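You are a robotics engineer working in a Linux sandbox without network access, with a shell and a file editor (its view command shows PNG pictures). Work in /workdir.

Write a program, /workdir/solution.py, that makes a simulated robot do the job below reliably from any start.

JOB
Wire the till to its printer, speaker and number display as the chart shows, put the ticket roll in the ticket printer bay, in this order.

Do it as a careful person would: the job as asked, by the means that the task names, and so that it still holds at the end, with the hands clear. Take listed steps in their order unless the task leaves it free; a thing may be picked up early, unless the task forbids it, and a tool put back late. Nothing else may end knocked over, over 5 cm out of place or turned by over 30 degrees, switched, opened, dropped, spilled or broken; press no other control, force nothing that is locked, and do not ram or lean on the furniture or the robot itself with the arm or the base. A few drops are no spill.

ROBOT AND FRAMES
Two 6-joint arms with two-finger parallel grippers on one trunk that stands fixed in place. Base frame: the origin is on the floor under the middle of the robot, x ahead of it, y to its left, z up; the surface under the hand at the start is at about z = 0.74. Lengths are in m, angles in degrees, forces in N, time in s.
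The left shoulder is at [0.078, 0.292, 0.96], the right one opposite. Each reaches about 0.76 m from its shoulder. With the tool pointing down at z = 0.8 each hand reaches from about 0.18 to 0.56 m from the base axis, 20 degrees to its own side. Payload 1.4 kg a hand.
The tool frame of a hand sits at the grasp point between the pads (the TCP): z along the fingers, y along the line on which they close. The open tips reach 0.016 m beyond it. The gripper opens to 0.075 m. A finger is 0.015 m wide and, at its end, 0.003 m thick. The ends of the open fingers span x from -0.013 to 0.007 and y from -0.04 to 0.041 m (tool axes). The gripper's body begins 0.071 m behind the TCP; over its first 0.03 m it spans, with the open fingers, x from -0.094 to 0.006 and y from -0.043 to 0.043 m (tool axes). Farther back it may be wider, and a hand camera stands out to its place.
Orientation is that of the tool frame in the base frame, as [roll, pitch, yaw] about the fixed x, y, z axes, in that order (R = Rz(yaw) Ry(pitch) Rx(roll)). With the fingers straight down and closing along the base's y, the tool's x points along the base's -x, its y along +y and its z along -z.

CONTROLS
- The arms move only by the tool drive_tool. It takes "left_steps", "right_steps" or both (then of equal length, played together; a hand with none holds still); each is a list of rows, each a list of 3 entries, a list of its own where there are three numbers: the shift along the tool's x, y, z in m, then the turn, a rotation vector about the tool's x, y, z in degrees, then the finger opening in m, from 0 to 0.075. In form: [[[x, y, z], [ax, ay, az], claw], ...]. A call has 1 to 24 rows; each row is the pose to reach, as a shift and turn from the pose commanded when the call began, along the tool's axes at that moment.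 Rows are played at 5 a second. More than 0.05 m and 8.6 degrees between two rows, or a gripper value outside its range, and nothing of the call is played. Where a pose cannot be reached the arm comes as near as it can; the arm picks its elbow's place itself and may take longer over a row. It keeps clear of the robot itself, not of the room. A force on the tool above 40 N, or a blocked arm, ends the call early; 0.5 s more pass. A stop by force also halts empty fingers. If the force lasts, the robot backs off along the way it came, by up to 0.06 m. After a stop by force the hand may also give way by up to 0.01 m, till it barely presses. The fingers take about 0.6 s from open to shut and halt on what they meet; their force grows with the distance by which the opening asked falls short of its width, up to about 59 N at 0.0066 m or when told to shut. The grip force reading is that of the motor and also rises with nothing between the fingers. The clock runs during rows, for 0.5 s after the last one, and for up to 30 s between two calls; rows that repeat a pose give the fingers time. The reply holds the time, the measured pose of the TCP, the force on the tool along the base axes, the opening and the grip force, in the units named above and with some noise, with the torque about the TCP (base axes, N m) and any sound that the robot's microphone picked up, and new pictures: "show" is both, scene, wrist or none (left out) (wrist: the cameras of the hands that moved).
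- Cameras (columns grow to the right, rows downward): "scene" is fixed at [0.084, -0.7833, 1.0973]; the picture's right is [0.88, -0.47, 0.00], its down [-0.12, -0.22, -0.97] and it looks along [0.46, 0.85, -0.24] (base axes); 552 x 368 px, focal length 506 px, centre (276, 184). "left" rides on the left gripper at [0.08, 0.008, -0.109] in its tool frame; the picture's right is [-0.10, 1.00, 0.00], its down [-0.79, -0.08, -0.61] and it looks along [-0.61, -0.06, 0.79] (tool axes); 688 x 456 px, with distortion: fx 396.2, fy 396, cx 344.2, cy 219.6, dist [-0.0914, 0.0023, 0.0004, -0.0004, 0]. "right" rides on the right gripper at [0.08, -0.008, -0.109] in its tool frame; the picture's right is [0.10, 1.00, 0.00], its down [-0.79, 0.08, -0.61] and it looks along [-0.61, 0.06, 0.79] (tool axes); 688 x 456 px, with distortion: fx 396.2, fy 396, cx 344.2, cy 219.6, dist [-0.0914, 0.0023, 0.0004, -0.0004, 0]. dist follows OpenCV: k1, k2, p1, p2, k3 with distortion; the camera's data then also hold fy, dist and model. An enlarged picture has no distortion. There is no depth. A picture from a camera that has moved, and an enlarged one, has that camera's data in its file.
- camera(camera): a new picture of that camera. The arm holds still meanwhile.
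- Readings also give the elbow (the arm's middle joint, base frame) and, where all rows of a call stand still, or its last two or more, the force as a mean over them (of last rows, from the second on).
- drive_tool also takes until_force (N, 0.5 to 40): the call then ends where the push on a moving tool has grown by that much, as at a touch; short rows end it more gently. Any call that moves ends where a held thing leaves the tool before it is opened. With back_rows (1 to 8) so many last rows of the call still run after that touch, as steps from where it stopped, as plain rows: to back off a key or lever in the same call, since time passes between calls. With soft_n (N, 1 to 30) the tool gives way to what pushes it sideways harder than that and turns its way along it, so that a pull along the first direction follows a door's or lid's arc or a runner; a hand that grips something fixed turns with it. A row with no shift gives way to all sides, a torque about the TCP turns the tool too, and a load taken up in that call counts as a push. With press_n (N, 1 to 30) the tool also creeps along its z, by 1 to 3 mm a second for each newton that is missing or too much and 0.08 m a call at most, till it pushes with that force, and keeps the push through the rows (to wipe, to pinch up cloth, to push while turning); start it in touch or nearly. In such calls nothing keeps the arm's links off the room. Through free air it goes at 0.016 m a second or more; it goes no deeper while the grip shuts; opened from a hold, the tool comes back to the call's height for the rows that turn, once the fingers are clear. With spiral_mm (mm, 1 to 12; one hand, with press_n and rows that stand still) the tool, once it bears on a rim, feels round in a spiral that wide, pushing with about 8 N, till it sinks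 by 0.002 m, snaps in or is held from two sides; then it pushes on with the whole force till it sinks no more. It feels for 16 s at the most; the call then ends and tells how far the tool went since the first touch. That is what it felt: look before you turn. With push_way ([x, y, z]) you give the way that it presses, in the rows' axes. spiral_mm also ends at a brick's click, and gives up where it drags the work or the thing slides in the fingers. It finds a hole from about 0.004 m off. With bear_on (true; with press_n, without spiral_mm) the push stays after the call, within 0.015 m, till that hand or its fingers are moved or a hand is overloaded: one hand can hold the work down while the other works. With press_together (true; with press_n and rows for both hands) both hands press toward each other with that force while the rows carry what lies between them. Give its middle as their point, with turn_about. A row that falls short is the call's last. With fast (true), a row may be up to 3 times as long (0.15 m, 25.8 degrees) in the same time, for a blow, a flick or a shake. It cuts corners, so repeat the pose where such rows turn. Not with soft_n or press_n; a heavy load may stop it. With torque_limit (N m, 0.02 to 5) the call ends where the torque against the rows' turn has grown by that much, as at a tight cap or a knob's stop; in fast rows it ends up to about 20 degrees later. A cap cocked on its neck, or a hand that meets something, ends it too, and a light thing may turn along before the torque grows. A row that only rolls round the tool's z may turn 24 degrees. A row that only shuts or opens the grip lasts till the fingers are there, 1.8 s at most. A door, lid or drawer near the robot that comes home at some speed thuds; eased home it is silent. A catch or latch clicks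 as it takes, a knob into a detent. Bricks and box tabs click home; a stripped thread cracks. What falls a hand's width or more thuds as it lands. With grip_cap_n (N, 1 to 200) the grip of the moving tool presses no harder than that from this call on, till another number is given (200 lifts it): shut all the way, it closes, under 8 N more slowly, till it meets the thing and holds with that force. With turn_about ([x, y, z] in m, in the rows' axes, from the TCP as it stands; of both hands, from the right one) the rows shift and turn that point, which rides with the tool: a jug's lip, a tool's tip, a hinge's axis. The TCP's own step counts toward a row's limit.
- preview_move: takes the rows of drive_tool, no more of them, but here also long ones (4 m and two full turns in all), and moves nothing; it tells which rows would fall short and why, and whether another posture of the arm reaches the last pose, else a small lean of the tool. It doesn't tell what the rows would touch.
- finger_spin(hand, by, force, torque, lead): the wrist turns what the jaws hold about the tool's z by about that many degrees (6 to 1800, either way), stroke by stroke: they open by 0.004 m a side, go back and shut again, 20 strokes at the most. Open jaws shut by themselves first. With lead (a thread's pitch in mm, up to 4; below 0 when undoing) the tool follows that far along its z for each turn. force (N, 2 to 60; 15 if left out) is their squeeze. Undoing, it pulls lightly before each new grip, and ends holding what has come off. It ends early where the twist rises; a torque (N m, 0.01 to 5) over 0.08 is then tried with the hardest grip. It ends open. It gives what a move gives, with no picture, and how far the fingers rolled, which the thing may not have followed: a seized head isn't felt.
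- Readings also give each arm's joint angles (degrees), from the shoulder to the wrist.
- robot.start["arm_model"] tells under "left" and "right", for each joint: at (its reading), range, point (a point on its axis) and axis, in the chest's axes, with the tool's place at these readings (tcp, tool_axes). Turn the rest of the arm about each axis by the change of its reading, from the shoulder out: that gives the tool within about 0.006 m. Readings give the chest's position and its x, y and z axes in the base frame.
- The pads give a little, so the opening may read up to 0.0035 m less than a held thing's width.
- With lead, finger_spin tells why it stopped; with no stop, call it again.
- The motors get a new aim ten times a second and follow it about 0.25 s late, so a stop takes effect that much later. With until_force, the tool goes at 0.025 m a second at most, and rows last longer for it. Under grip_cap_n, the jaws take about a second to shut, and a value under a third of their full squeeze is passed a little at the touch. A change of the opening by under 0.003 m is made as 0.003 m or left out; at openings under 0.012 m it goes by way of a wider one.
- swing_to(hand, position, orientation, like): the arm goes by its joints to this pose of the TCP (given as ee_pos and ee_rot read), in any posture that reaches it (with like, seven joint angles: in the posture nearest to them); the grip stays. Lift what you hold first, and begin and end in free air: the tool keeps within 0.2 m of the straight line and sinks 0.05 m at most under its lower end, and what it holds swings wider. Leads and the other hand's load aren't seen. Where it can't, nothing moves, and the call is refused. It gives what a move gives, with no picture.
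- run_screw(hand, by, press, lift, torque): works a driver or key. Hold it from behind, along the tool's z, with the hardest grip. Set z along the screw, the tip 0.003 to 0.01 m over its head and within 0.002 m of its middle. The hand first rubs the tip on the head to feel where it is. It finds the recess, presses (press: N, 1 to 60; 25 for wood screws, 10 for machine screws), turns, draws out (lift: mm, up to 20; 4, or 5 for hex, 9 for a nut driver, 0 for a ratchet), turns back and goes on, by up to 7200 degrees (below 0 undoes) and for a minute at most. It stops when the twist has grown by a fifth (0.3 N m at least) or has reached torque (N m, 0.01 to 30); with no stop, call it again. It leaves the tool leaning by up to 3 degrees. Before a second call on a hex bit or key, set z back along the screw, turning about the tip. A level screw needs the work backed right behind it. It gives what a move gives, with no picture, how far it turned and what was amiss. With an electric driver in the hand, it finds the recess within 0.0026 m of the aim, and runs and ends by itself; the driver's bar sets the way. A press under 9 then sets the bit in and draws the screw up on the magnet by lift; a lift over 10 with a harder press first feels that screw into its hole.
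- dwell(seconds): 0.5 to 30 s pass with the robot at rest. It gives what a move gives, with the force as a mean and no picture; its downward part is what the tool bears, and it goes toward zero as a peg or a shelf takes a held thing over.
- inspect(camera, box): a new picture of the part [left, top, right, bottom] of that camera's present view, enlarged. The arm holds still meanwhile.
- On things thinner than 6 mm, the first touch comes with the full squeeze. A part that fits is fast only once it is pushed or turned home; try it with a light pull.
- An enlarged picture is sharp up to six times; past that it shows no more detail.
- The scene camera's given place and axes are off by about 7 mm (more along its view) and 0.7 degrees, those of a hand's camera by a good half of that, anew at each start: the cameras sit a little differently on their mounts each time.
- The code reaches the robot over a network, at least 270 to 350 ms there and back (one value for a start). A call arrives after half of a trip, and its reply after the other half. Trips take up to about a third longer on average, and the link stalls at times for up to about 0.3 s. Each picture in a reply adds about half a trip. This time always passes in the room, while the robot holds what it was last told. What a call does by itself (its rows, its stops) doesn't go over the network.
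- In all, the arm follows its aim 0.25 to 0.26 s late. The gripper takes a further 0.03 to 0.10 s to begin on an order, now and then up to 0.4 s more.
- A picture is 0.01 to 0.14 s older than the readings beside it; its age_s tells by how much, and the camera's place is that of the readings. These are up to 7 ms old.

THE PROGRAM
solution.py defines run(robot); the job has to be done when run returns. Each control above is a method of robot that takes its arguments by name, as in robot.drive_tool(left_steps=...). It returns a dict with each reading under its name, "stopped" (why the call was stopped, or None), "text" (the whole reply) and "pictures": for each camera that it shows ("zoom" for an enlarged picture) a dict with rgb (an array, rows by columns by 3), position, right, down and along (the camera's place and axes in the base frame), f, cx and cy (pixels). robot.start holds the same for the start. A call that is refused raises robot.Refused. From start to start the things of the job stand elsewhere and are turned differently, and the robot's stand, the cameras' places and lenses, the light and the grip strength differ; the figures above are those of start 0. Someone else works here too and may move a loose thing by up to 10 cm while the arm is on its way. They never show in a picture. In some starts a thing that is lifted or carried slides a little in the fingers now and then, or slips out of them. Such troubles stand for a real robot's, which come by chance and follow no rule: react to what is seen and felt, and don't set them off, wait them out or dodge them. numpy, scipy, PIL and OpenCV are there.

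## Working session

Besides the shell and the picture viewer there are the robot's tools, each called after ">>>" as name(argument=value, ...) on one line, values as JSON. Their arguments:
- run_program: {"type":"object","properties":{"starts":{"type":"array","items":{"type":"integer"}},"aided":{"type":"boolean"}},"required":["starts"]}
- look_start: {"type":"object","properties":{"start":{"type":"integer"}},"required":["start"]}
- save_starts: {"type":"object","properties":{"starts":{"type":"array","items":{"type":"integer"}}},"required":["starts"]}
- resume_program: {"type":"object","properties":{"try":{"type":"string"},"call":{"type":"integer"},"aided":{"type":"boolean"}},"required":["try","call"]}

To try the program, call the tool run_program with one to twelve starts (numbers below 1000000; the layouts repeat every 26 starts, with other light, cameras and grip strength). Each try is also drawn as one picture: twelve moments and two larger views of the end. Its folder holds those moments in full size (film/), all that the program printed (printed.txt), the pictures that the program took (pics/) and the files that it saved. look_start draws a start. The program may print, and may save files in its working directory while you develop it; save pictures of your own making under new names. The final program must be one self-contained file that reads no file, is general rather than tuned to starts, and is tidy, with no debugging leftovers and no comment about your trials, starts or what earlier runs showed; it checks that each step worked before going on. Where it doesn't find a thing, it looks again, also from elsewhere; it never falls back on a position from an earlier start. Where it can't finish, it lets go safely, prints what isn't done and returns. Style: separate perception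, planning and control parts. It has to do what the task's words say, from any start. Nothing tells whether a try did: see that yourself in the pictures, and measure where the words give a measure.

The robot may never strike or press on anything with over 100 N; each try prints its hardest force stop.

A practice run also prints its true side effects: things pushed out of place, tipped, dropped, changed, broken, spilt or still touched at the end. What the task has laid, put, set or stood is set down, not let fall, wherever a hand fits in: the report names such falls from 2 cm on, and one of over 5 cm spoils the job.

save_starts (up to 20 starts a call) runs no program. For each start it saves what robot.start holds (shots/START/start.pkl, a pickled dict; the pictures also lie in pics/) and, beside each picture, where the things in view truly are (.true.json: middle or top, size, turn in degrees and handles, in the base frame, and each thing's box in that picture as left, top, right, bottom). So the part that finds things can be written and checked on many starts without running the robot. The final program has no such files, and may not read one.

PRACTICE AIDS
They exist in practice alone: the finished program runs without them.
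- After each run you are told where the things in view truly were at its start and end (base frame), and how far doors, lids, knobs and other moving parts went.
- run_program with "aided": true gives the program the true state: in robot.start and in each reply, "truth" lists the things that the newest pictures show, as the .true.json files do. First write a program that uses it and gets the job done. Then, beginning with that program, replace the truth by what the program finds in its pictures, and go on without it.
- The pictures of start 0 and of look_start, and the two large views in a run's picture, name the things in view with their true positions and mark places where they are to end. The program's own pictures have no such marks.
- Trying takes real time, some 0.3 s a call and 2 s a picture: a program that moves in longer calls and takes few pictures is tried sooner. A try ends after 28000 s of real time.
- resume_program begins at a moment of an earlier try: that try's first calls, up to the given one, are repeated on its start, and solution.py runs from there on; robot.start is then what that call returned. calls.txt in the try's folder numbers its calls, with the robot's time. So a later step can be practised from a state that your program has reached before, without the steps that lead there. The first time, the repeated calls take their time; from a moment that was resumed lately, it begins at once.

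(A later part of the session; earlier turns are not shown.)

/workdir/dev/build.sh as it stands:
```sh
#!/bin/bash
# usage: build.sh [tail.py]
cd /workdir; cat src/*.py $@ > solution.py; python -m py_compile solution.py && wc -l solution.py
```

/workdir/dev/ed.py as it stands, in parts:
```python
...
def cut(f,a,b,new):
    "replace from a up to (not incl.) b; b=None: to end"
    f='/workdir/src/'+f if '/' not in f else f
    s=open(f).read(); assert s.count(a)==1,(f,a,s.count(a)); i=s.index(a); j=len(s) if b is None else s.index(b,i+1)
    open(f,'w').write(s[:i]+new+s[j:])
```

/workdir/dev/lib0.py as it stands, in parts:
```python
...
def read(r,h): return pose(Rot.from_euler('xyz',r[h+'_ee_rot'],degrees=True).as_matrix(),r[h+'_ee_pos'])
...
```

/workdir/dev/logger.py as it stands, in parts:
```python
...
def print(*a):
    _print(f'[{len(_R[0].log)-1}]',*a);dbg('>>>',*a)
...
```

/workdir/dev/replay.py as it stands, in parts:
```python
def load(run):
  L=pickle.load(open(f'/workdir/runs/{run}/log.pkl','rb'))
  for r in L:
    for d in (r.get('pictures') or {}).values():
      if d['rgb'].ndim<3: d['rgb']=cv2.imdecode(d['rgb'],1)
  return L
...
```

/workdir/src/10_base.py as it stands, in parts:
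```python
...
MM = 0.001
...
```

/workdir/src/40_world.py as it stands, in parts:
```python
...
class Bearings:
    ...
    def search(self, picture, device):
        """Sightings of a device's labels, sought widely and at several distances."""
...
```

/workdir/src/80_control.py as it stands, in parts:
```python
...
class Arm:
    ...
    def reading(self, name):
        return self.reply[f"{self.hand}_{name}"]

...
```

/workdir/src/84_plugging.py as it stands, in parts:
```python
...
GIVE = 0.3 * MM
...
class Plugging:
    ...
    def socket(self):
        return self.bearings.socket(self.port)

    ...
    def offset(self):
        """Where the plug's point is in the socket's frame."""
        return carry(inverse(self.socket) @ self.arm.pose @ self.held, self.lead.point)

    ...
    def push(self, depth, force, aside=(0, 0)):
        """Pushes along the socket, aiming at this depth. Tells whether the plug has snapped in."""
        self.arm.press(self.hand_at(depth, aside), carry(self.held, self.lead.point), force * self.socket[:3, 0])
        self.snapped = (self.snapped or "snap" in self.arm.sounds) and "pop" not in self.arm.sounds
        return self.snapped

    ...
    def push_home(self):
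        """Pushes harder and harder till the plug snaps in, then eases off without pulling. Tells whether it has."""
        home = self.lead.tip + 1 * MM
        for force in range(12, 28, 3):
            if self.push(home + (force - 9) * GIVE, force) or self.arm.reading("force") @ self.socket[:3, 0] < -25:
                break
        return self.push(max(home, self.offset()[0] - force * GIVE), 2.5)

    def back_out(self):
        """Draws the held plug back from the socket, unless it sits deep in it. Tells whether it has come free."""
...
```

```bash
cd /workdir && cat src/84_plugging.py
```

```text
# ======================================================================================
# Control: plugging in
# ======================================================================================

# How far the arm's links bend, unseen by its readings, for each newton of a push.
GIVE = 0.3 * MM
# How far to the left and up from a socket's middle a plug is aimed, one go after the other.
ASIDES = np.array([(0, 0), (0, 0), (-1.5, 0), (1.5, 0), (0, -1.5), (0, 1.5), (0, 0)]) * MM
# How far a plug may seem to stand out of its socket: at first, and after it has been pushed once and twice more.
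SLACKS = np.array([1.8, 3.0, 4.5]) * MM


class Plugging:
    """One hand's work on the plug for one port."""

    def __init__(self, arm, port):
        self.arm, self.port, self.lead = arm, port, port.lead
        self.planner, self.bearings = arm.planner, arm.bearings
        self.held, self.gripped, self.snapped, self.grips = None, None, False, []

    @property
    def socket(self):
        return self.bearings.socket(self.port)

    def holding(self):
        return self.arm.opening == 0 and -4 * MM < self.arm.reading("width") - self.lead.width < 1.5 * MM

    def sightings(self, end, views):
        """What shows of a loose end, where it lies or has slid to, in views given as (behind, away, swing)."""
        def distance(other):
            return np.linalg.norm(other.middle - end.middle)

        for behind, away, swing in views:
            target = carry(level_frame(*end.middle[:2], end.heading), (-behind, 0, self.lead.height / 2))
            seen = self.arm.survey(self.lead, target, away, [end.heading + swing * DEG])
            yield from sorted((other for other in seen if distance(other) < 0.08), key=distance)

    def look_over(self, end):
        """The loose end as seen from close by, or None if its plug does not lie flat and in full view."""
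        views = (0, 0.2, 0), (0, 0.24, 35), (0, 0.24, -35)
        return next((seen for seen in self.sightings(end, views) if seen.plug is not None), None)

    def trace(self, end):
        """The course of the cable behind a loose end."""
        views = (0.05, 0.3, 0), (0.08, 0.33, 35), (0.0, 0.33, -35)
        course = next((seen.course for seen in self.sightings(end, views) if len(seen.course) >= 4), None)
        if course is None:
            raise Trouble(f"the {self.lead.colour} plug is not where it was")
        return course

    def gets_to(self, pose):
        return self.planner.can_grasp(pose) and self.arm.way_to(shifted(pose, HOVER * UP), then=[pose]) is not None

    def prepare(self):
        """Measures the socket and finds the grips with which the hand can bring a plug right home in it."""
        def brings_home(grip):
            return self.arm.way_to(self.socket @ frame(None, (-0.035, 0, 0)) @ grip, then=[self.socket @ grip])

        self.arm.study(self.port)
        self.arm.set_fingers(PLUG_OPENING)
        grips = filter(brings_home, map(plug_grip, self.planner.plugging_tilts(self.port)))
        self.grips = list(itertools.islice(grips, 3))
        if not self.grips:
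            raise Hopeless(f"the {self.arm.hand} hand cannot reach the socket of the {self.port.device}")

    def plugging_grip(self, plug):
        """A grip that takes the lying plug and brings it home, or None."""
        return next((grip for grip in self.grips if self.gets_to(plug @ grip)), None)

    def spot_for(self, grip, tail=0.03):
        """A place to lay the plug with this grip, from which it can be taken for plugging in; or None."""
        spots = (spot for spot in self.planner.staging_spots(self.port, tail) if self.planner.can_grasp(spot @ grip))
        return next((s for s in spots if self.plugging_grip(s) is not None and self.gets_to(s @ grip)), None)

    def grasp(self, plug):
        self.held = self.gripped = inverse(self.arm.pose) @ plug
        self.arm.set_fingers(0.0)
        self.arm.cargo = carry(self.held, box_corners(self.lead.box))

    def release(self):
        self.arm.set_fingers(self.lead.width + 0.014)
        self.held, self.arm.cargo = None, np.zeros((0, 3))

    def pick(self, plug, grip):
        """Closes in on the plug by sight, grips it and lifts it. Tells whether it was there to take."""
        arm = self.arm
        arm.go(shifted(plug @ grip, HOVER * UP))
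        plug = plug_near(arm.look(), self.lead, plug)
        if plug is None:
            return False
        arm.follow([shifted(plug @ grip, 0.012 * UP)], 0.02)
        closer = plug_near(arm.look(), self.lead, plug)
        plug = plug if closer is None else closer
        arm.ease_down(plug @ grip)
        if arm.reading("force")[2] > 8:
            arm.follow([shifted(arm.pose, 1.5 * MM * UP)])
        elif np.linalg.norm(gap(arm.pose, plug @ grip)[:3]) > 2.2 * MM:
            arm.follow([plug @ grip])
        self.grasp(plug)
        self.held[1, 3] = 0
        if not self.holding():
            self.release()
        arm.follow([shifted(arm.pose, HOVER * UP)], 0.015)
        return self.held is not None

    def lay_down(self, spot):
        """Lays the held plug on the table, and gives the loose end that it should then be."""
        arm, pose = self.arm, spot @ inverse(self.held)
        arm.go(shifted(pose, HOVER * UP), 0.025)
        lowest = carry(pose, np.vstack([arm.cargo, finger_end(1, self.lead.width)]))[:, 2].min()
        arm.ease_down(shifted(pose, UP * (TABLE_Z + 1 * MM - lowest)))
        self.release()
        arm.follow([shifted(arm.pose, HOVER * UP)], 0.02)
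        return LooseEnd(carry(spot, self.lead.middle), spot)

    def relay(self, plug):
        """Moves a plug that lies badly to a better place. Gives its end there, or None if it cannot be taken."""
        for grip in from_both_ends(plug_grip, self.lead.middle):
            spot = self.spot_for(grip) if self.gets_to(plug @ grip) else None
            if spot is not None:
                return self.lay_down(spot) if self.pick(plug, grip) else None
        return None

    def take_cable(self, place, grip):
        """Closes in on the cable by sight and grips it. Gives the place as it proved to be."""
        arm = self.arm
        arm.go(shifted(place @ grip, HOVER * UP))
        along, across, _ = carry(inverse(place), lead_points(arm.look(), self.lead)).T
        across = across[(np.abs(along) < 0.008) & (np.abs(across) < 0.025)]
        if not len(across):
            raise Trouble(f"the {self.lead.colour} lead is not below the fingers")
        place = place @ frame(None, (0, np.median(across), 0))
        arm.follow([shifted(place @ grip, HOVER / 2 * UP)], 0.008)
        arm.ease_down(place @ grip)
        return place

    def tug(self, end):
        """Draws a plug that cannot be taken to a better place by its cable, and gives its end there."""
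        holds = self.planner.cable_holds(self.lead, self.trace(end))
        self.arm.set_fingers(PLUG_OPENING)
        for (distance, place), grip in itertools.product(holds, from_both_ends(lead_grip)):
            trailing, drawn = frame(None, (distance, 0, 3 * MM) - self.lead.middle), frame(None, (-0.03, 0, 0.02))
            if self.gets_to(place @ grip) and self.arm.way_to(place @ drawn @ grip):
                spot = self.spot_for(inverse(trailing) @ grip, distance)
                if spot is not None:
                    place = self.take_cable(place, grip)
                    self.grasp(place @ trailing)
                    self.arm.follow([place @ drawn @ grip], 0.008)
                    return self.lay_down(spot)
        raise Hopeless(f"the {self.arm.hand} hand cannot take the {self.lead.colour} plug")

    def hand_at(self, depth, aside=(0, 0)):
        """The hand's pose with the plug's point so deep in the socket."""
        return self.socket @ frame(None, (depth - self.lead.tip, *aside)) @ inverse(self.held)

    def offset(self):
        """Where the plug's point is in the socket's frame."""
        return carry(inverse(self.socket) @ self.arm.pose @ self.held, self.lead.point)

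    def sight(self, wide):
        """Looks at the plug in the fingers and at the socket's label behind it."""
        arm, width = self.arm, self.arm.reading("width")
        if not self.holding():
            raise Trouble(f"the {self.lead.colour} plug has left the fingers")
        if wide:
            self.bearings.glimpse(arm.look(), self.port, width, 7)
        picture = arm.look_closely(carry(arm.pose @ self.held, (0, 0, 0.01)))
        self.bearings.glimpse(picture, self.port, width, 3)
        held = held_plug(picture, self.lead, arm.pose, self.held, width)
        if held is None or np.linalg.norm(gap(self.gripped, held) * (1, 1, 1, 0.03, 0.03, 0.03)) > 6 * MM:
            raise Trouble(f"the {self.lead.colour} plug has slid in the fingers")
        self.held = held
        if self.planner.hand_room(self.hand_at(self.lead.tip), width) < 4 * MM:
            raise Trouble(f"the {self.lead.colour} plug is held too short to go home")

    def line_up(self, aside):
        """Holds the plug's point just before the socket, so far from its middle."""
        for _ in range(3):
            self.arm.follow([self.hand_at(-4 * MM, aside)], 0.01)
            self.sight(wide=False)
            if np.linalg.norm(self.offset()[1:] - aside) < 1.2 * MM:
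                return

    def push(self, depth, force, aside=(0, 0)):
        """Pushes along the socket, aiming at this depth. Tells whether the plug has snapped in."""
        self.arm.press(self.hand_at(depth, aside), carry(self.held, self.lead.point), force * self.socket[:3, 0])
        self.snapped = (self.snapped or "snap" in self.arm.sounds) and "pop" not in self.arm.sounds
        return self.snapped

    def enter(self, aside):
        """Slides the plug's tip into the socket. Tells whether it went in, rather than meeting the rim."""
        snapped = any(self.push(depth * MM, force, aside) for depth, force in ((2.5, 0), (5.5, 4), (10, 9)))
        return snapped or self.offset()[0] - 9 * GIVE > 0.54 * self.lead.tip

    def push_home(self):
        """Pushes harder and harder till the plug snaps in, then eases off without pulling. Tells whether it has."""
        home = self.lead.tip + 1 * MM
        for force in range(12, 28, 3):
            if self.push(home + (force - 9) * GIVE, force) or self.arm.reading("force") @ self.socket[:3, 0] < -25:
                break
        return self.push(max(home, self.offset()[0] - force * GIVE), 2.5)

    def back_out(self):
        """Draws the held plug back from the socket, unless it sits deep in it. Tells whether it has come free."""
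        depth = self.offset()[0]
        if depth > self.lead.tip:
            return False
        try:
            self.push(min(depth, -8 * MM), 0)
        except Trouble:
            return False
        return self.offset()[0] < -3 * MM

    def leave_plug(self):
        self.release()
        self.planner.bench.filled.add(self.port)
        self.arm.follow([shifted(self.arm.pose, 0.03 * UP - 0.02 * self.socket[:3, 0])], 0.02)

    def insert(self):
        """Brings the held plug to the socket by sight, pushes it home and lets go of it."""
        self.arm.go(self.hand_at(-0.02), 0.025)
        self.sight(wide=True)
        for attempt, aside in enumerate(ASIDES, 1):
            self.line_up(aside)
            if (self.enter(aside) or attempt == len(ASIDES)) and self.push_home():
                return self.leave_plug()
            if not self.back_out():
                return self.take_anew()
            self.sight(wide=True)
        raise Trouble(f"the {self.lead.colour} plug does not go home")

    def plug_in(self, end):
        """Brings the loose end to lie well, takes its plug and pushes it home."""
        self.prepare()
        missed = False
        for _ in range(6):
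            seen = self.look_over(end)
            if seen is None or missed and np.linalg.norm(seen.middle - end.middle) < 0.015:
                end, missed = self.tug(seen or end), False
                continue
            self.arm.set_fingers(PLUG_OPENING)
            grip = self.plugging_grip(seen.plug)
            if grip is not None and self.pick(seen.plug, grip):
                return self.insert()
            laid = self.relay(seen.plug) if grip is None else None
            end, missed = laid or seen, laid is None
        raise Trouble(f"the {self.lead.colour} plug cannot be brought to lie well")

    def examine(self, slack):
        """How far the plug is seen to stand out of its socket; a view that shows it within the slack settles it."""
        seen = []
        for swing in np.array([0, 30, -30]) * DEG:
            picture = self.arm.look_at(carry(self.socket, self.lead.middle), 0.21, [heading_of(self.socket) + swing])
            out = stands_out(picture, self.lead, self.socket) if picture else None
            if out is not None and out < slack:
                return 0.0
            seen += [] if out is None else [out]
        return min(seen) if len(seen) > 1 else 0.0

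    def push_again(self, out):
        """Takes a plug that stands so far out of its socket and pushes it home."""
        self.planner.bench.filled.discard(self.port)
        if out == np.inf:
            raise Trouble(f"the {self.lead.colour} plug is not in the {self.port.device}")
        try:
            self.prepare()
            grip, plug = self.grips[0], self.socket @ frame(None, (-out, 0, 0))
            self.arm.go(shifted(plug @ grip, 0.03 * UP - 0.02 * self.socket[:3, 0]))
            self.arm.follow([plug @ grip], 0.008)
        finally:
            self.planner.bench.filled.add(self.port)
        self.grasp(plug)
        if self.holding():
            self.push_home()
        self.leave_plug()

    def take_anew(self):
        """Lets go of a plug that sits in the socket but was not heard to snap in, and pushes it with a fresh grip."""
        self.leave_plug()
        self.push_again(self.examine(SLACKS[0]))

    def confirm(self):
        """Looks whether the plug is right home, and pushes it again if it seems to stand out."""
        for slack in SLACKS:
            out = self.examine(slack)
            if out == 0:
                return
            self.push_again(out)
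        self.planner.bench.filled.discard(self.port)
        raise Trouble(f"the {self.lead.colour} plug is not home in the {self.port.device}")

    def let_go(self):
        """After trouble: sees to a plug left in the socket, or lays down what is held. The fingers end open."""
        arm = self.arm
        in_hand = self.held is not None and arm.reading("width") > 1 * MM
        try:
            if self.held is not None and np.linalg.norm(self.offset()) < 0.03:
                if not (in_hand and self.back_out()):
                    return self.take_anew()
                arm.follow([shifted(arm.pose, -0.012 * self.socket[:3, 0])])
            if in_hand and arm.pose[2, 3] > TABLE_Z + 0.03:
                spot = self.spot_for(inverse(self.held))
                self.lay_down(self.planner.staging_spots(self.port, 0.0)[0] if spot is None else spot)
        finally:
            self.release()
            if arm.pose[2, 3] < TABLE_Z + 0.07:
                arm.follow([shifted(arm.pose, HOVER * UP)], 0.02)
```

```bash
cd /workdir && cat > dev/t_red.py <<'EOF'
import re,glob,sys,numpy as np,pickle,collections
for f in sorted(sum((glob.glob(f'/workdir/runs/{p}/log.pkl') for p in sys.argv[1:]),[])):
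  L=pickle.load(open(f,'rb'))
  names={t['name'] for r in L for t in r.get('truth') or []}
  bay=[t for r in L for t in r.get('truth') or [] if t['name']=='ticket printer bay']
  disp=[t for r in L for t in r.get('truth') or [] if 'display' in t['name']]
  if not bay: continue
  b=np.array(bay[0].get('centre') or bay[0]['top'])
  S=[(i,t) for i,r in enumerate(L) for t in r.get('truth') or [] if t['name']=='red plug' and abs(t['centre'][1]-b[1]+.625)<.006 and abs(t['centre'][2]-.785)<.004 and t['centre'][0]>b[0]-.08]
  print(f.split('/')[-2],b,[(d['name'],d.get('centre')) for d in disp[:1]],[(i,t['centre'],t['yaw']) for i,t in S[:1]+S[-1:]])
EOF
python dev/t_red.py '03*_start101' '03*_start75' '0*_start49' '035_start10[2-7]'; sed -n 170,200p runs/035_start101/debug.txt | cut -c1-220
```

```text
028_start49 [0.584 0.11  0.82 ] [] [(248, [0.505, -0.518, 0.787], -90.0), (370, [0.521, -0.515, 0.785], -90.0)]
030_start75 [0.584 0.11  0.82 ] [] [(257, [0.507, -0.517, 0.786], -90.0), (408, [0.522, -0.515, 0.785], -90.0)]
035_start101 [0.584 0.11  0.82 ] [] [(243, [0.506, -0.516, 0.786], -90.0), (367, [0.52, -0.515, 0.785], -90.0)]
035_start102 [0.584 0.46  0.82 ] [] [(251, [0.507, -0.165, 0.788], -90.0), (399, [0.522, -0.165, 0.785], -90.0)]
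035_start103 [0.534 0.36  0.82 ] [] [(338, [0.456, -0.265, 0.785], -90.0), (421, [0.472, -0.265, 0.785], -90.0)]
035_start104 [0.584 0.31  0.82 ] [] [(230, [0.507, -0.316, 0.787], -90.0), (347, [0.522, -0.315, 0.785], -90.0)]
035_start105 [0.584 0.21  0.82 ] [] [(248, [0.505, -0.416, 0.786], -90.0), (363, [0.521, -0.415, 0.785], -90.0)]
035_start106 [0.534 0.31  0.82 ] [] [(268, [0.455, -0.314, 0.785], -90.0), (351, [0.472, -0.315, 0.785], -90.0)]
035_start107 [0.534 0.06  0.82 ] [] [(271, [0.455, -0.565, 0.786], -90.0), (347, [0.471, -0.565, 0.785], -90.0)]
[238]  picked w 0.0107 [-0.   0.  -1.4  0.   0.1  0.4]
[241]   pic r {} 0.0s
[242]   pic r {'display': 1} 0.2s
[242]   held [-2.5  0.1  0.4 -0.2  0.1 -0.1] 0.97
[242]  SIGHT [-23.    1.9  -0.2   0.1   0.1   0. ] true [0.487, -0.513, 0.785] -90.0 90
[244]   pic r {} 0.1s
[244]   held [-0.2  0.1  0.1 -0.   0.2  0.1] 0.97
[244]  SIGHT [-4.5 -1.3  0.7 -0.1  0.1 -0.1] true [0.506, -0.516, 0.786] -90.0 90
[246]   pic r {'display': 2} 0.2s
[246]   held [-0.1 -0.4 -0.  -0.   0.1 -0.1] 0.95
[246]  SIGHT [-4.3 -0.4  0.3  0.2  0.1 -0.1] true [0.506, -0.515, 0.785] -90.0 90
[247]  PUSH 2 0N [0. 0.] 1 -> [ 1.6 -0.6  1.6 -0.  -0.1  0.2] f [-2.1  1.   1.4]
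[248]  PUSH 6 4N [0. 0.] 1 -> [ 5.7 -0.4  1.5 -0.  -0.3 -0.1] f [-7.2  2.5  1.2]
[249]  PUSH 10 9N [0. 0.] 1 -> [10.4  0.3  1.9  0.4 -0.3  0.1] f [-17.1   4.1   3.4]
[250]    ! ['heard: snap'] None
[250]  PUSH 12 12N [0. 0.] 1 -> [13.7  0.1  3.1  0.1 -0.4  0. ] f [-11.5   1.4   0.3]
[251]  PUSH 11 2N [0. 0.] 1 -> [11.3 -0.7  1.8  0.  -0.2 -0.1] f [-0.6 -0.2 -0.8]
[253] >>> Plugged the red lead into the display.
[257]   pic r {} 0.1s
[257]   lying red []
[260]   pic r {} 0.2s
[260]   lying red [('(368,-195,742.9,h20)', 7)]
[260] STUDY right the red lead into the till
[263]   pic r {'till': 17} 0.3s
[263]  device (556,-160,740.0,h-3) off [-0.  -0.7  0.5 -3.2  0.5 -5.3] mount [ 0.1  1.3  0.6 -0.5 -0.7  0.1]
[271]   pic r {} 0.2s
[271]   lying red [('(368,-191,742.4,h21)', 0)]
[273] PICK right the red lead into the till (368,-191,742.4,h21) tilt 44
[276]   pic r {'till': 11} 0.2s
[276]   near ('(369,-192,745.0,h22)', array([ 0.2, -1. ,  2.6,  0. ,  0. ,  0.3])) 1.00 true [0.341, -0.193, 0.746] -69.0 90
[278]   pic r {} 0.1s
```

```bash
cd /workdir && cat > dev/t_out.py <<'EOF'
import re,glob,sys,numpy as np
rows=[]
for pat in sys.argv[1:]:
 for f in sorted(glob.glob(f'/workdir/runs/{pat}*/debug.txt')):
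  T=open(f).read().split('\n')
  P=[];last={}
  seat={}
  for i,l in enumerate(T):
    if 'PUSH' in l: P.append(l)
    m=re.search(r'Plugged the (\w+) lead into the (\w+)',l)
    if m: last[m.group(1),m.group(2)=='till']=P[-3:]
  S=[l for l in T if 'SEATED' in l][-6:]
  for k,l in enumerate(S):
    col=l.split()[2]; till=k%2==0
    try: out=float(l.split()[-1])
    except: continue
    p=last.get((col,till))
    if not p: continue
    def g(s):
        m=re.search(r'PUSH (\S+) (\S+)N.*-> \[(.*?)\] f \[(.*?)\]',s); return int(m.group(2)),float(m.group(3).split()[0]),float(m.group(4).split()[0])
    rows.append((col,till,out,[g(s) for s in p],f.split('/')[-2]))
for r in sorted(rows,key=lambda r:(r[0],r[1],r[2])): print(r)
EOF
python dev/t_out.py 035; cat src/25_plugs.py | head -50; grep -n "def press" -A32 src/80_control.py
```

```text
('blue', False, -0.5, [(12, 14.8, -15.8), (15, 19.6, -16.3), (2, 16.1, 2.4)], '035_start105')
('blue', False, -0.5, [(9, 11.4, -8.8), (12, 17.8, -7.9), (2, 15.2, 1.3)], '035_start106')
('blue', False, -0.5, [(12, 15.3, -12.7), (15, 20.0, -13.8), (2, 17.0, 0.8)], '035_start107')
('blue', False, -0.4, [(12, 15.0, -17.2), (15, 19.3, -12.6), (2, 16.1, -1.1)], '035_start101')
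('blue', False, -0.4, [(9, 11.9, -9.2), (12, 18.0, -13.1), (2, 15.2, 3.6)], '035_start108')
('blue', False, -0.4, [(9, 11.7, -11.5), (12, 17.8, -6.4), (2, 15.0, 2.7)], '035_start96')
('blue', False, -0.4, [(9, 12.8, -12.1), (12, 19.3, -22.1), (2, 16.5, -2.7)], '035_start97')
('blue', False, -0.3, [(9, 12.8, -10.6), (12, 18.9, -11.9), (2, 15.9, -0.2)], '035_start103')
('blue', False, -0.3, [(9, 12.1, -7.8), (12, 17.8, -7.4), (2, 16.0, 3.9)], '035_start104')
('blue', False, -0.3, [(9, 12.9, -8.1), (12, 18.7, -11.5), (2, 16.3, -0.7)], '035_start99')
('blue', False, -0.2, [(9, 12.6, -12.6), (12, 18.6, -14.1), (2, 16.1, -1.1)], '035_start102')
('blue', False, -0.2, [(12, 16.8, -13.1), (15, 19.4, -15.8), (2, 16.0, 2.9)], '035_start98')
('blue', True, -0.7, [(9, 11.8, -11.9), (12, 18.1, -12.8), (2, 15.4, 1.8)], '035_start106')
('blue', True, -0.6, [(9, 12.7, -8.3), (12, 18.5, -9.5), (2, 16.0, -0.6)], '035_start102')
('blue', True, -0.6, [(12, 15.9, -16.8), (15, 20.3, -10.0), (2, 16.7, 1.2)], '035_start105')
('blue', True, -0.6, [(12, 15.0, -13.1), (15, 19.7, -13.0), (2, 16.0, 0.4)], '035_start107')
('blue', True, -0.6, [(12, 15.7, -12.1), (15, 20.5, -17.9), (2, 17.1, -2.4)], '035_start96')
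('blue', True, -0.6, [(9, 12.8, -12.0), (12, 19.2, -14.6), (2, 16.8, -1.8)], '035_start98')
('blue', True, -0.6, [(12, 17.4, -15.6), (15, 21.9, -12.3), (2, 18.4, -1.6)], '035_start99')
('blue', True, -0.5, [(12, 17.7, -11.3), (15, 20.2, -13.1), (2, 16.5, -1.9)], '035_start104')
('blue', True, -0.0, [(9, 13.2, -5.0), (12, 18.2, -12.1), (2, 15.9, -3.6)], '035_start97')
('blue', True, 0.2, [(9, 12.2, -11.0), (12, 16.6, -13.1), (2, 14.2, -5.1)], '035_start101')
('blue', True, 0.2, [(9, 12.8, -9.3), (12, 18.3, -11.2), (2, 16.1, 0.2)], '035_start103')
('blue', True, 0.2, [(9, 12.7, -10.6), (12, 17.8, -11.6), (2, 15.6, 0.0)], '035_start108')
('green', False, -0.5, [(12, 16.9, -12.5), (15, 21.4, -15.3), (2, 17.7, -1.6)], '035_start102')
('green', False, -0.5, [(12, 17.2, -13.3), (15, 21.7, -11.0), (2, 18.6, -1.3)], '035_start106')
('green', False, -0.5, [(9, 13.3, -4.4), (12, 20.1, -10.2), (2, 18.0, -2.3)], '035_start108')
('green', False, -0.5, [(12, 17.0, -15.5), (15, 22.0, -9.2), (2, 18.8, 1.9)], '035_start96')
('green', False, -0.5, [(9, 13.2, -9.6), (12, 20.4, -9.4), (2, 18.1, -4.1)], '035_start97')
('green', False, -0.4, [(12, 17.0, -14.4), (15, 21.3, -10.9), (2, 18.3, 2.4)], '035_start104')
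('green', False, -0.4, [(12, 16.4, -17.6), (15, 21.0, -12.4), (2, 17.5, 2.2)], '035_start107')
('green', False, -0.3, [(9, 13.2, -5.3), (12, 19.7, -12.0), (2, 17.9, -0.6)], '035_start99')
('green', False, -0.2, [(12, 16.4, -16.2), (15, 21.0, -11.4), (2, 17.4, 4.4)], '035_start101')
('green', False, -0.2, [(9, 12.9, -9.4), (12, 19.7, -11.6), (2, 17.1, 5.2)], '035_start105')
('green', False, -0.2, [(9, 13.7, -8.5), (12, 20.0, -12.1), (2, 17.6, 2.3)], '035_start98')
('green', False, 0.3, [(9, 13.9, -6.7), (12, 19.5, -7.9), (2, 17.1, 0.1)], '035_start103')
('green', True, -0.6, [(12, 18.5, -15.1), (15, 23.0, -12.9), (2, 19.6, -5.9)], '035_start98')
('green', True, -0.4, [(12, 19.3, -12.3), (15, 22.1, -13.7), (2, 18.8, 0.8)], '035_start103')
('green', True, -0.4, [(12, 18.3, -8.0), (15, 22.8, -14.4), (2, 19.5, -4.7)], '035_start106')
('green', True, -0.4, [(12, 16.0, -16.4), (15, 20.4, -7.1), (2, 17.3, 4.1)], '035_start107')
('green', True, -0.4, [(15, 21.0, -13.4), (18, 24.5, -12.4), (2, 20.5, -4.0)], '035_start96')
('green', True, -0.3, [(12, 17.6, -15.9), (15, 22.1, -10.8), (2, 18.6, -2.1)], '035_start102')
('green', True, -0.3, [(12, 17.7, -13.7), (15, 22.0, -13.5), (2, 19.0, 1.1)], '035_start108')
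('green', True, -0.2, [(12, 17.0, -13.2), (15, 22.0, -11.7), (2, 18.4, -1.1)], '035_start97')
('green', True, 0.0, [(12, 17.4, -11.1), (15, 22.3, -14.0), (2, 18.9, 1.4)], '035_start105')
('green', True, 0.1, [(12, 18.3, -14.6), (15, 21.9, -10.8), (2, 19.3, -2.7)], '035_start104')
('green', True, 0.2, [(12, 16.4, -16.4), (15, 20.2, -11.2), (2, 16.9, -0.1)], '035_start101')
('green', True, 0.5, [(9, 13.8, -10.1), (12, 20.0, -11.0), (2, 17.6, 0.0)], '035_start99')
('red', False, -0.5, [(9, 10.0, -17.3), (12, 14.4, -11.9), (2, 11.9, 2.0)], '035_start102')
('red', False, -0.5, [(12, 15.5, -11.9), (15, 18.5, -11.9), (2, 15.4, -0.1)], '035_start99')
('red', False, -0.4, [(9, 12.5, -13.5), (12, 14.8, -10.3), (2, 12.8, -5.8)], '035_start104')
('red', False, -0.4, [(9, 10.1, -11.3), (12, 14.2, -12.0), (2, 11.6, -7.4)], '035_start108')
('red', False, -0.4, [(9, 10.5, -13.2), (12, 14.3, -10.8), (2, 11.9, 0.8)], '035_start98')
('red', False, -0.3, [(9, 12.3, -10.5), (12, 14.7, -15.6), (2, 12.0, -4.5)], '035_start103')
('red', False, -0.3, [(9, 10.7, -15.7), (12, 15.1, -9.1), (2, 12.8, 2.5)], '035_start106')
('red', False, -0.3, [(9, 9.5, -11.0), (12, 14.2, -9.0), (2, 11.5, -0.1)], '035_start96')
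('red', False, 0.1, [(9, 10.3, -14.0), (12, 14.7, -11.2), (2, 12.6, 4.1)], '035_start97')
('red', False, 0.6, [(9, 9.8, -14.1), (12, 13.6, -9.2), (2, 11.8, -1.4)], '035_start105')
('red', False, 0.8, [(9, 10.5, -13.6), (12, 14.7, -12.1), (2, 12.4, -1.6)], '035_start107')
('red', False, 1.0, [(9, 10.4, -17.1), (12, 13.7, -11.5), (2, 11.3, -0.6)], '035_start101')
('red', True, -0.7, [(12, 11.8, -11.7), (15, 17.0, -14.6), (2, 13.6, 2.3)], '035_start102')
('red', True, -0.6, [(12, 13.9, -10.6), (15, 18.2, -11.8), (2, 15.3, 1.3)], '035_start108')
('red', True, -0.5, [(12, 11.9, -11.3), (15, 17.1, -12.7), (2, 14.0, 2.3)], '035_start101')
('red', True, -0.5, [(12, 13.0, -17.3), (15, 17.5, -11.4), (2, 14.5, -1.5)], '035_start103')
('red', True, -0.5, [(12, 11.8, -17.4), (15, 16.6, -12.4), (2, 13.0, 2.2)], '035_start107')
('red', True, -0.5, [(12, 12.2, -11.4), (15, 17.0, -18.8), (2, 13.3, -0.4)], '035_start96')
('red', True, -0.5, [(12, 12.6, -14.4), (15, 17.5, -14.9), (2, 14.4, -3.7)], '035_start98')
('red', True, -0.4, [(12, 13.0, -16.8), (15, 18.1, -11.9), (2, 14.4, -1.0)], '035_start104')
('red', True, -0.4, [(12, 15.1, -12.6), (15, 17.4, -14.3), (2, 14.2, -3.1)], '035_start105')
('red', True, -0.3, [(12, 12.8, -16.0), (15, 17.7, -11.9), (2, 14.2, -2.4)], '035_start97')
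('red', True, -0.2, [(12, 12.7, -11.1), (15, 17.3, -15.1), (2, 14.2, -2.6)], '035_start99')
('red', True, 0.5, [(9, 10.7, -12.2), (12, 15.1, -12.3), (2, 13.0, -1.4)], '035_start106')

CABLE_Z = TABLE_Z + 3 * MM


@dataclass(frozen=True)
class Lead:
    """A lead, the length of its cable and the shape of its two plugs.

    A plug's frame sits in the middle of the front of its body: x along the tip, z up as it lies.
    """
    colour: str
    device: str
    cable: float
    width: float
    tip: float
    length: float = 28 * MM
    height: float = 12 * MM
    rounding: float = 3.0 * MM
    boot: float = 10 * MM
    boot_radii: tuple = (4.0 * MM, 2.8 * MM)

    @property
    def middle(self):
        return np.array([-self.length / 2, 0, 0])

    @property
    def point(self):
        return np.array([self.tip, 0, 0])

    @property
    def box(self):
        return -self.length - self.boot, self.tip, -self.width / 2, self.width / 2, -self.height / 2, self.height / 2


LEADS = (Lead("blue", "printer", cable=0.345, width=16 * MM, tip=13 * MM),
         Lead("green", "speaker", cable=0.255, width=12 * MM, tip=14 * MM),
         Lead("red", "display", cable=0.56, width=12 * MM, tip=10 * MM))


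@dataclass(frozen=True)
class Port:
    """The socket of a device that a lead goes into."""
    device: str
    lead: Lead

    def __str__(self):
        return f"the {self.lead.colour} lead into the {self.device}"
132:    def press(self, pose, point, force):
133-        """Goes to the pose, bearing with a force (base axes) at a point of the hand.
134-
135-        The joints are springs, so each is commanded beyond its place by as much as its share of the
136-        force bends it. The hand then keeps its place and its tilt while it pushes.
137-        """
138-        joints = self.planner.joints(pose)
139-        if joints is None:
140-            raise Trouble(f"the {self.hand} arm cannot reach")
141-        force = force @ pose[:3, :3]
142-        bent = joints + np.r_[force, np.cross(point, force)] @ self.kinematics.motion(joints)[1] / STIFFNESS
143-        ramp = np.linspace(self.bearings.joints + self.lag(), bent, 5)[1:]
144-        with suppress(Stalled):
145-            self.play([self.aim_for(each) for each in (*ramp, bent)])
146-
147-    def park(self):
148-        goals = list(self.planner.parkings())
149-        if all(np.linalg.norm(goal[:3, 3] - self.pose[:3, 3]) > 0.04 for goal in goals) and not self.go_to_any(goals):
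150-            raise Trouble(f"the {self.hand} hand has no way to its resting place")
151-
152-    def set_fingers(self, opening):
153-        if opening != self.opening:
154-            self.opening = opening
155-            with suppress(Stalled):
156-                self.play([self.aim] * 3)
157-
158-    def look(self):
159-        """A picture from the hand's camera, taken again if the hand had not yet come to rest."""
160-        for _ in range(3):
161-            before = self.bearings.read
162-            self.play([self.aim], show="wrist")
163-            if np.linalg.norm(gap(before, self.bearings.read)[:3]) < 1.5 * MM:
164-                break
```

```bash
cd /workdir && python - <<'EOF'
exec(open('dev/ed.py').read())
import inspect
print(open('dev/ed.py').read())
EOF
cat dev/logger.py | head -150
```

```text
def sub(f,a,b,n=1):
    f='/workdir/src/'+f if '/' not in f else f
    s=open(f).read(); assert s.count(a)>=1,(f,a); assert n==0 or s.count(a)==1,('multi',f,a); open(f,'w').write(s.replace(a,b))
def cut(f,a,b,new):
    "replace from a up to (not incl.) b; b=None: to end"
    f='/workdir/src/'+f if '/' not in f else f
    s=open(f).read(); assert s.count(a)==1,(f,a,s.count(a)); i=s.index(a); j=len(s) if b is None else s.index(b,i+1)
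    open(f,'w').write(s[:i]+new+s[j:])


import pickle,os,time,traceback
np.set_printoptions(suppress=True,linewidth=200,precision=1)
U=np.array([MM]*3+[DEG]*3)
_dbg=open('debug.txt','w');_R=[None];_print=print
def dbg(*a):
    _print(f'[{len(_R[0].log)-1 if _R[0] else 0}]',*a,file=_dbg,flush=True)
def print(*a):
    _print(f'[{len(_R[0].log)-1}]',*a);dbg('>>>',*a)
class Logged:
    def __init__(s,robot):
        s.robot=robot;s.start=robot.start;s.Refused=robot.Refused;s.log=[robot.start];_R[0]=s;s.truth=robot.start.get('truth')
    def __getattr__(s,name):
        f=getattr(s.robot,name)
        def call(**kw):
            t0=time.time();r=f(**kw);q=dict(r);q['call']=(name,kw);q['wall']=time.time()-t0
            q['pictures']={c:dict(d,rgb=cv2.imencode('.jpg',d['rgb'],[1,97,cv2.IMWRITE_JPEG_SAMPLING_FACTOR,cv2.IMWRITE_JPEG_SAMPLING_FACTOR_444])[1]) for c,d in (r.get('pictures') or {}).items()}
            s.log.append(q)
            if r.get('pictures'): s.truth=r.get('truth')
            t=[l for l in r['text'].split('\n') if l.startswith('heard')]
            if t or r.get('stopped'): dbg('   !',t,r.get('stopped'))
            return r
        return call
    def save(s): pickle.dump(s.log,open('log.pkl','wb'))
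def bgr(P): return np.ascontiguousarray(P.rgb[...,::-1].astype(np.uint8))
def dots(im,px,col=(0,255,255),r=1):
    for p in px:
        if np.abs(p).max()<5000: cv2.circle(im,(int(round(p[0]*16)),int(round(p[1]*16))),int(r*16),col,-1,cv2.LINE_AA,4)
def draw_plug(im,P,lead,pose,col=(0,255,255),r=1):
    pts,_=plug_outline(lead,carry(inverse(pose),P.pose[:3,3]))
    dots(im,P.pixels(carry(pose,pts)),col,r)
    dots(im,P.pixels(carry(pose,[[lead.tip,0,0]])),(255,0,255),2*r)
_last=[None,None]
def snap(P,lead=None,poses=(),pts=None,r=1):
    if _last[0] is not P: _last[:]=[P,bgr(P)];P.no=len(_R[0].log)-1
    im=_last[1]
    dots(im,[m[2] for m in getattr(P,'marks',[])],(0,255,0),1.5)
    for pose in poses: draw_plug(im,P,lead,pose,r=r)
    if pts is not None: dots(im,P.pixels(pts),r=r)
    cv2.imwrite(f'v{P.no:04d}.jpg',im,[1,88])
def hook(owner,name):
    def deco(g):
        d=globals() if owner is None else None
        f=d[name] if d else getattr(owner,name)
        def w(*a,**k): return g(f,*a,**k)
        if d: d[name]=w
        else: setattr(owner,name,w)
    return deco
def xyh(p): return '(%.0f,%.0f,%.1f,h%.0f)'%(*p[:3,3]*1000,heading_of(p)/DEG)
def true_plug(lead,near):
    T=[t for t in (_R[0].truth or []) if t['name']==lead.colour+' plug']
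    if not T: return ''
    t=min(T,key=lambda t:np.linalg.norm(t['centre']-near));return f"true {t['centre']} {t['yaw']} {t['tilt']}"
@hook(Arm,'take_in')
def _(f,s,data):
    t=time.process_time();P=f(s,data);snap(P)
    dbg(f'  pic {s.hand[0]}',{d:sum(m[0]==d for m in P.marks) for d in DEVICES if any(m[0]==d for m in P.marks)},'%.1fs'%(time.process_time()-t));return P
@hook(None,'loose_ends')
def _(f,P,lead,B,filled):
    r=f(P,lead,B,filled);snap(P,lead,[e.plug for e in r if e.plug is not None],pts=np.array([e.middle for e in r]+[p[:3,3] for e in r for d,p in e.course]+[[9,9,0]]),r=0.9)
    dbg('  lying',lead.colour,[(xyh(e.plug) if e.plug is not None else 'VAGUE %.0f,%.0f'%tuple(e.middle[:2]*1000),len(e.course)) for e in r]);return r
@hook(None,'fit_plug')
def _(f,P,lead,pose,spread,*a,**k):
    r=f(P,lead,pose,spread,*a,**k)
    P.share=r[1];P.best=max(getattr(P,'best',0),r[1]);return r
@hook(None,'plug_near')
def _(f,P,lead,pose):
    r=f(P,lead,pose);snap(P,lead,[pose if r is None else r])
    dbg('  near',None if r is None else (xyh(r),gap(pose,r)/U),'%.2f'%P.best,true_plug(lead,pose[:3,3]));return r
@hook(None,'held_plug')
def _(f,P,lead,tool,held,w):
    P.args=(lead.colour,P.pose,tool,held,w);_R[0].log[-1]['held_args']=P.args
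    r=f(P,lead,tool,held,w);snap(P,lead,[tool@(held if r is None else r)])
    dbg('  held',None if r is None else gap(held,r)/U,'%.2f'%P.share);return r
@hook(Bearings,'glimpse')
def _(f,s,P,*a):
    r=f(s,P,*a);snap(P)
    if not r: dbg('  glimpse failed')
    return r
@hook(Plugging,'sight')
def _(f,s,wide):
    f(s,wide);dbg(' SIGHT',gap(s.socket,s.arm.pose@s.held@frame(None,s.lead.point))/U,true_plug(s.lead,s.arm.pose[:3,3]))
@hook(Plugging,'push')
def _(f,s,depth,force,aside=(0,0),**k):
    try: return f(s,depth,force,aside,**k)
    finally: dbg(' PUSH %.0f %.0fN'%(depth/MM,force),np.array(aside)/MM,1,'->',gap(s.socket,s.arm.pose@s.held@frame(None,s.lead.point))/U,'f',np.array(s.arm.reply.get(s.arm.hand+'_mean force',s.arm.reading('force'))))
@hook(Plugging,'pick')
def _(f,s,plug,grip):
    dbg('PICK',s.arm.hand,s.port,xyh(plug),'tilt %.0f'%(np.arcsin(grip[0,2])/DEG))
    try: return f(s,plug,grip)
    finally:
        if s.held is not None: dbg(' picked w',s.arm.reading('width'),gap(inverse(grip),s.held)/U)
@hook(Plugging,'relay')
def _(f,s,plug):
    dbg('RELAY');return f(s,plug)
@hook(Plugging,'lay_down')
def _(f,s,spot):
    dbg(' LAY',xyh(spot));return f(s,spot)
@hook(Plugging,'take_cable')
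def _(f,s,place,grip):
    dbg('TUG at',xyh(place),xyh(place@grip),'tilt %.0f'%(np.arccos(-grip[2,2])/DEG));r=f(s,place,grip);dbg('  cable',gap(place,r)/U);return r
@hook(Plugging,'grasp')
def _(f,s,plug):
    f(s,plug);dbg(' grasp w',s.arm.reading('width'),'f',s.arm.reading('force'))
@hook(None,'stands_out')
def _(f,P,lead,socket):
    r=f(P,lead,socket);q,sh=max(P.fits[-3:],key=lambda t:t[1]);snap(P,lead,[q],r=.6)
    dbg('  SEATED',lead.colour,'%.2f'%sh,gap(socket,q)[:3]/MM,r if r in (None,np.inf) else 'out %.1f'%(r/MM));return r
@hook(Plugging,'push_again')
def _(f,s,out):
    dbg('RESEAT',s.port,out);return f(s,out)
@hook(Arm,'study')
def _(f,s,port):
    dbg('STUDY',s.hand,port);f(s,port);B=s.bearings
    dbg(' device',xyh(B.device(port.device)),'off',B.state[B.part['offset']]/DEG,'mount',B.state[B.part['mount']]/U)
def true_roll():
    return [(t['centre'],t['yaw'],t['tilt']) for t in (_R[0].truth or []) if t['name']=='ticket roll']
def lean(r): return 'lean %.0f'%(np.arcsin(np.clip(r[2,1],-1,1))/DEG)
for _n in ('roll_on_table','roll_on_printer'):
  @hook(None,_n)
  def _(f,P,B,_n=_n):
    P.fits=[];r=f(P,B)
    if r is not None: snap(P,pts=carry(r,roll_outline(P,r)[0]))
    dbg(' ',_n,None if r is None else (xyh(r),lean(r),gap(B.seat(),r)[:3]/MM),np.array([t[1]*100 for t in P.fits]).round(),true_roll());return r
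@hook(None,'fit_outline')
def _(f,P,*a,**k):
    r=f(P,*a,**k);P.fits=getattr(P,'fits',[])+[r];return r
@hook(Loading,'see')
def _(f,s,P,pose,*a,**k):
    r=f(s,P,pose,*a,**k);q,sh=max(P.fits[-2:],key=lambda t:t[1]);snap(P,pts=carry(q,roll_outline(P,q)[0]))
    dbg('  roll near',xyh(q),gap(pose,q)/U,np.array([t[1]*100 for t in P.fits[-2:]]),true_roll());return r
@hook(None,'held_roll')
def _(f,P,B,w,m):
    m0=m.copy();P.fits=[];r=f(P,B,w,m);q,sh=max(P.fits,key=lambda t:t[1]);snap(P,pts=carry(q,roll_outline(P,q)[0]))
    dbg('  held roll',None if r is None else (r-m0)/MM,len(P.fits),'%.2f'%sh,xyh(q),true_roll());return r
@hook(Bearings,'read_bay')
def _(f,s,P):
    a=inverse(s.tool())@s.seat();r=f(s,P);snap(P);dbg('  bay',r,gap(a,inverse(s.tool())@s.seat())/U);return r
@hook(Loading,'pick')
def _(f,s,roll,grip):
    dbg('ROLL PICK',xyh(roll),lean(roll),'girth' if abs(grip[1,1])<.7 else 'side','tilt %.0f'%(np.arccos(-grip[2,2])/DEG));return f(s,roll,grip)
@hook(Loading,'place')
def _(f,s):
    r=f(s);dbg('  roll at',r/MM,'held',s.held[:3,3]/MM,'w',s.arm.reading('width'),'f',s.arm.reading('force'),'tilt %.0f'%(np.arccos(-s.arm.pose[2,2])/DEG));return r
@hook(None,'run')
def _(f,robot):
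    robot=Logged(robot);t=time.time()
    try: f(robot)
    except Exception: dbg(traceback.format_exc());raise
    finally: robot.save();print('real time %.0f cpu %.0f'%(time.time()-t,time.process_time()))
```

```bash
cd /workdir && python - <<'EOF'
exec(open('dev/ed.py').read())
cut('84_plugging.py','    def push_home(self):','    def back_out(self):','''    def push_home(self):
        """Pushes harder and harder till one push after the snap, then eases off. Tells whether it has snapped."""
        home = self.lead.tip + 1 * MM
        for force in range(12, 28, 3):
            last = self.snapped
            self.push(home + (force - 9) * GIVE, force)
            if last and self.snapped or self.arm.reading("force") @ self.socket[:3, 0] < -25:
                break
        return self.push(max(home, self.offset()[0] - force * GIVE), 2.5)

''')
EOF
dev/build.sh dev/logger.py
```

```text
2460 solution.py
```

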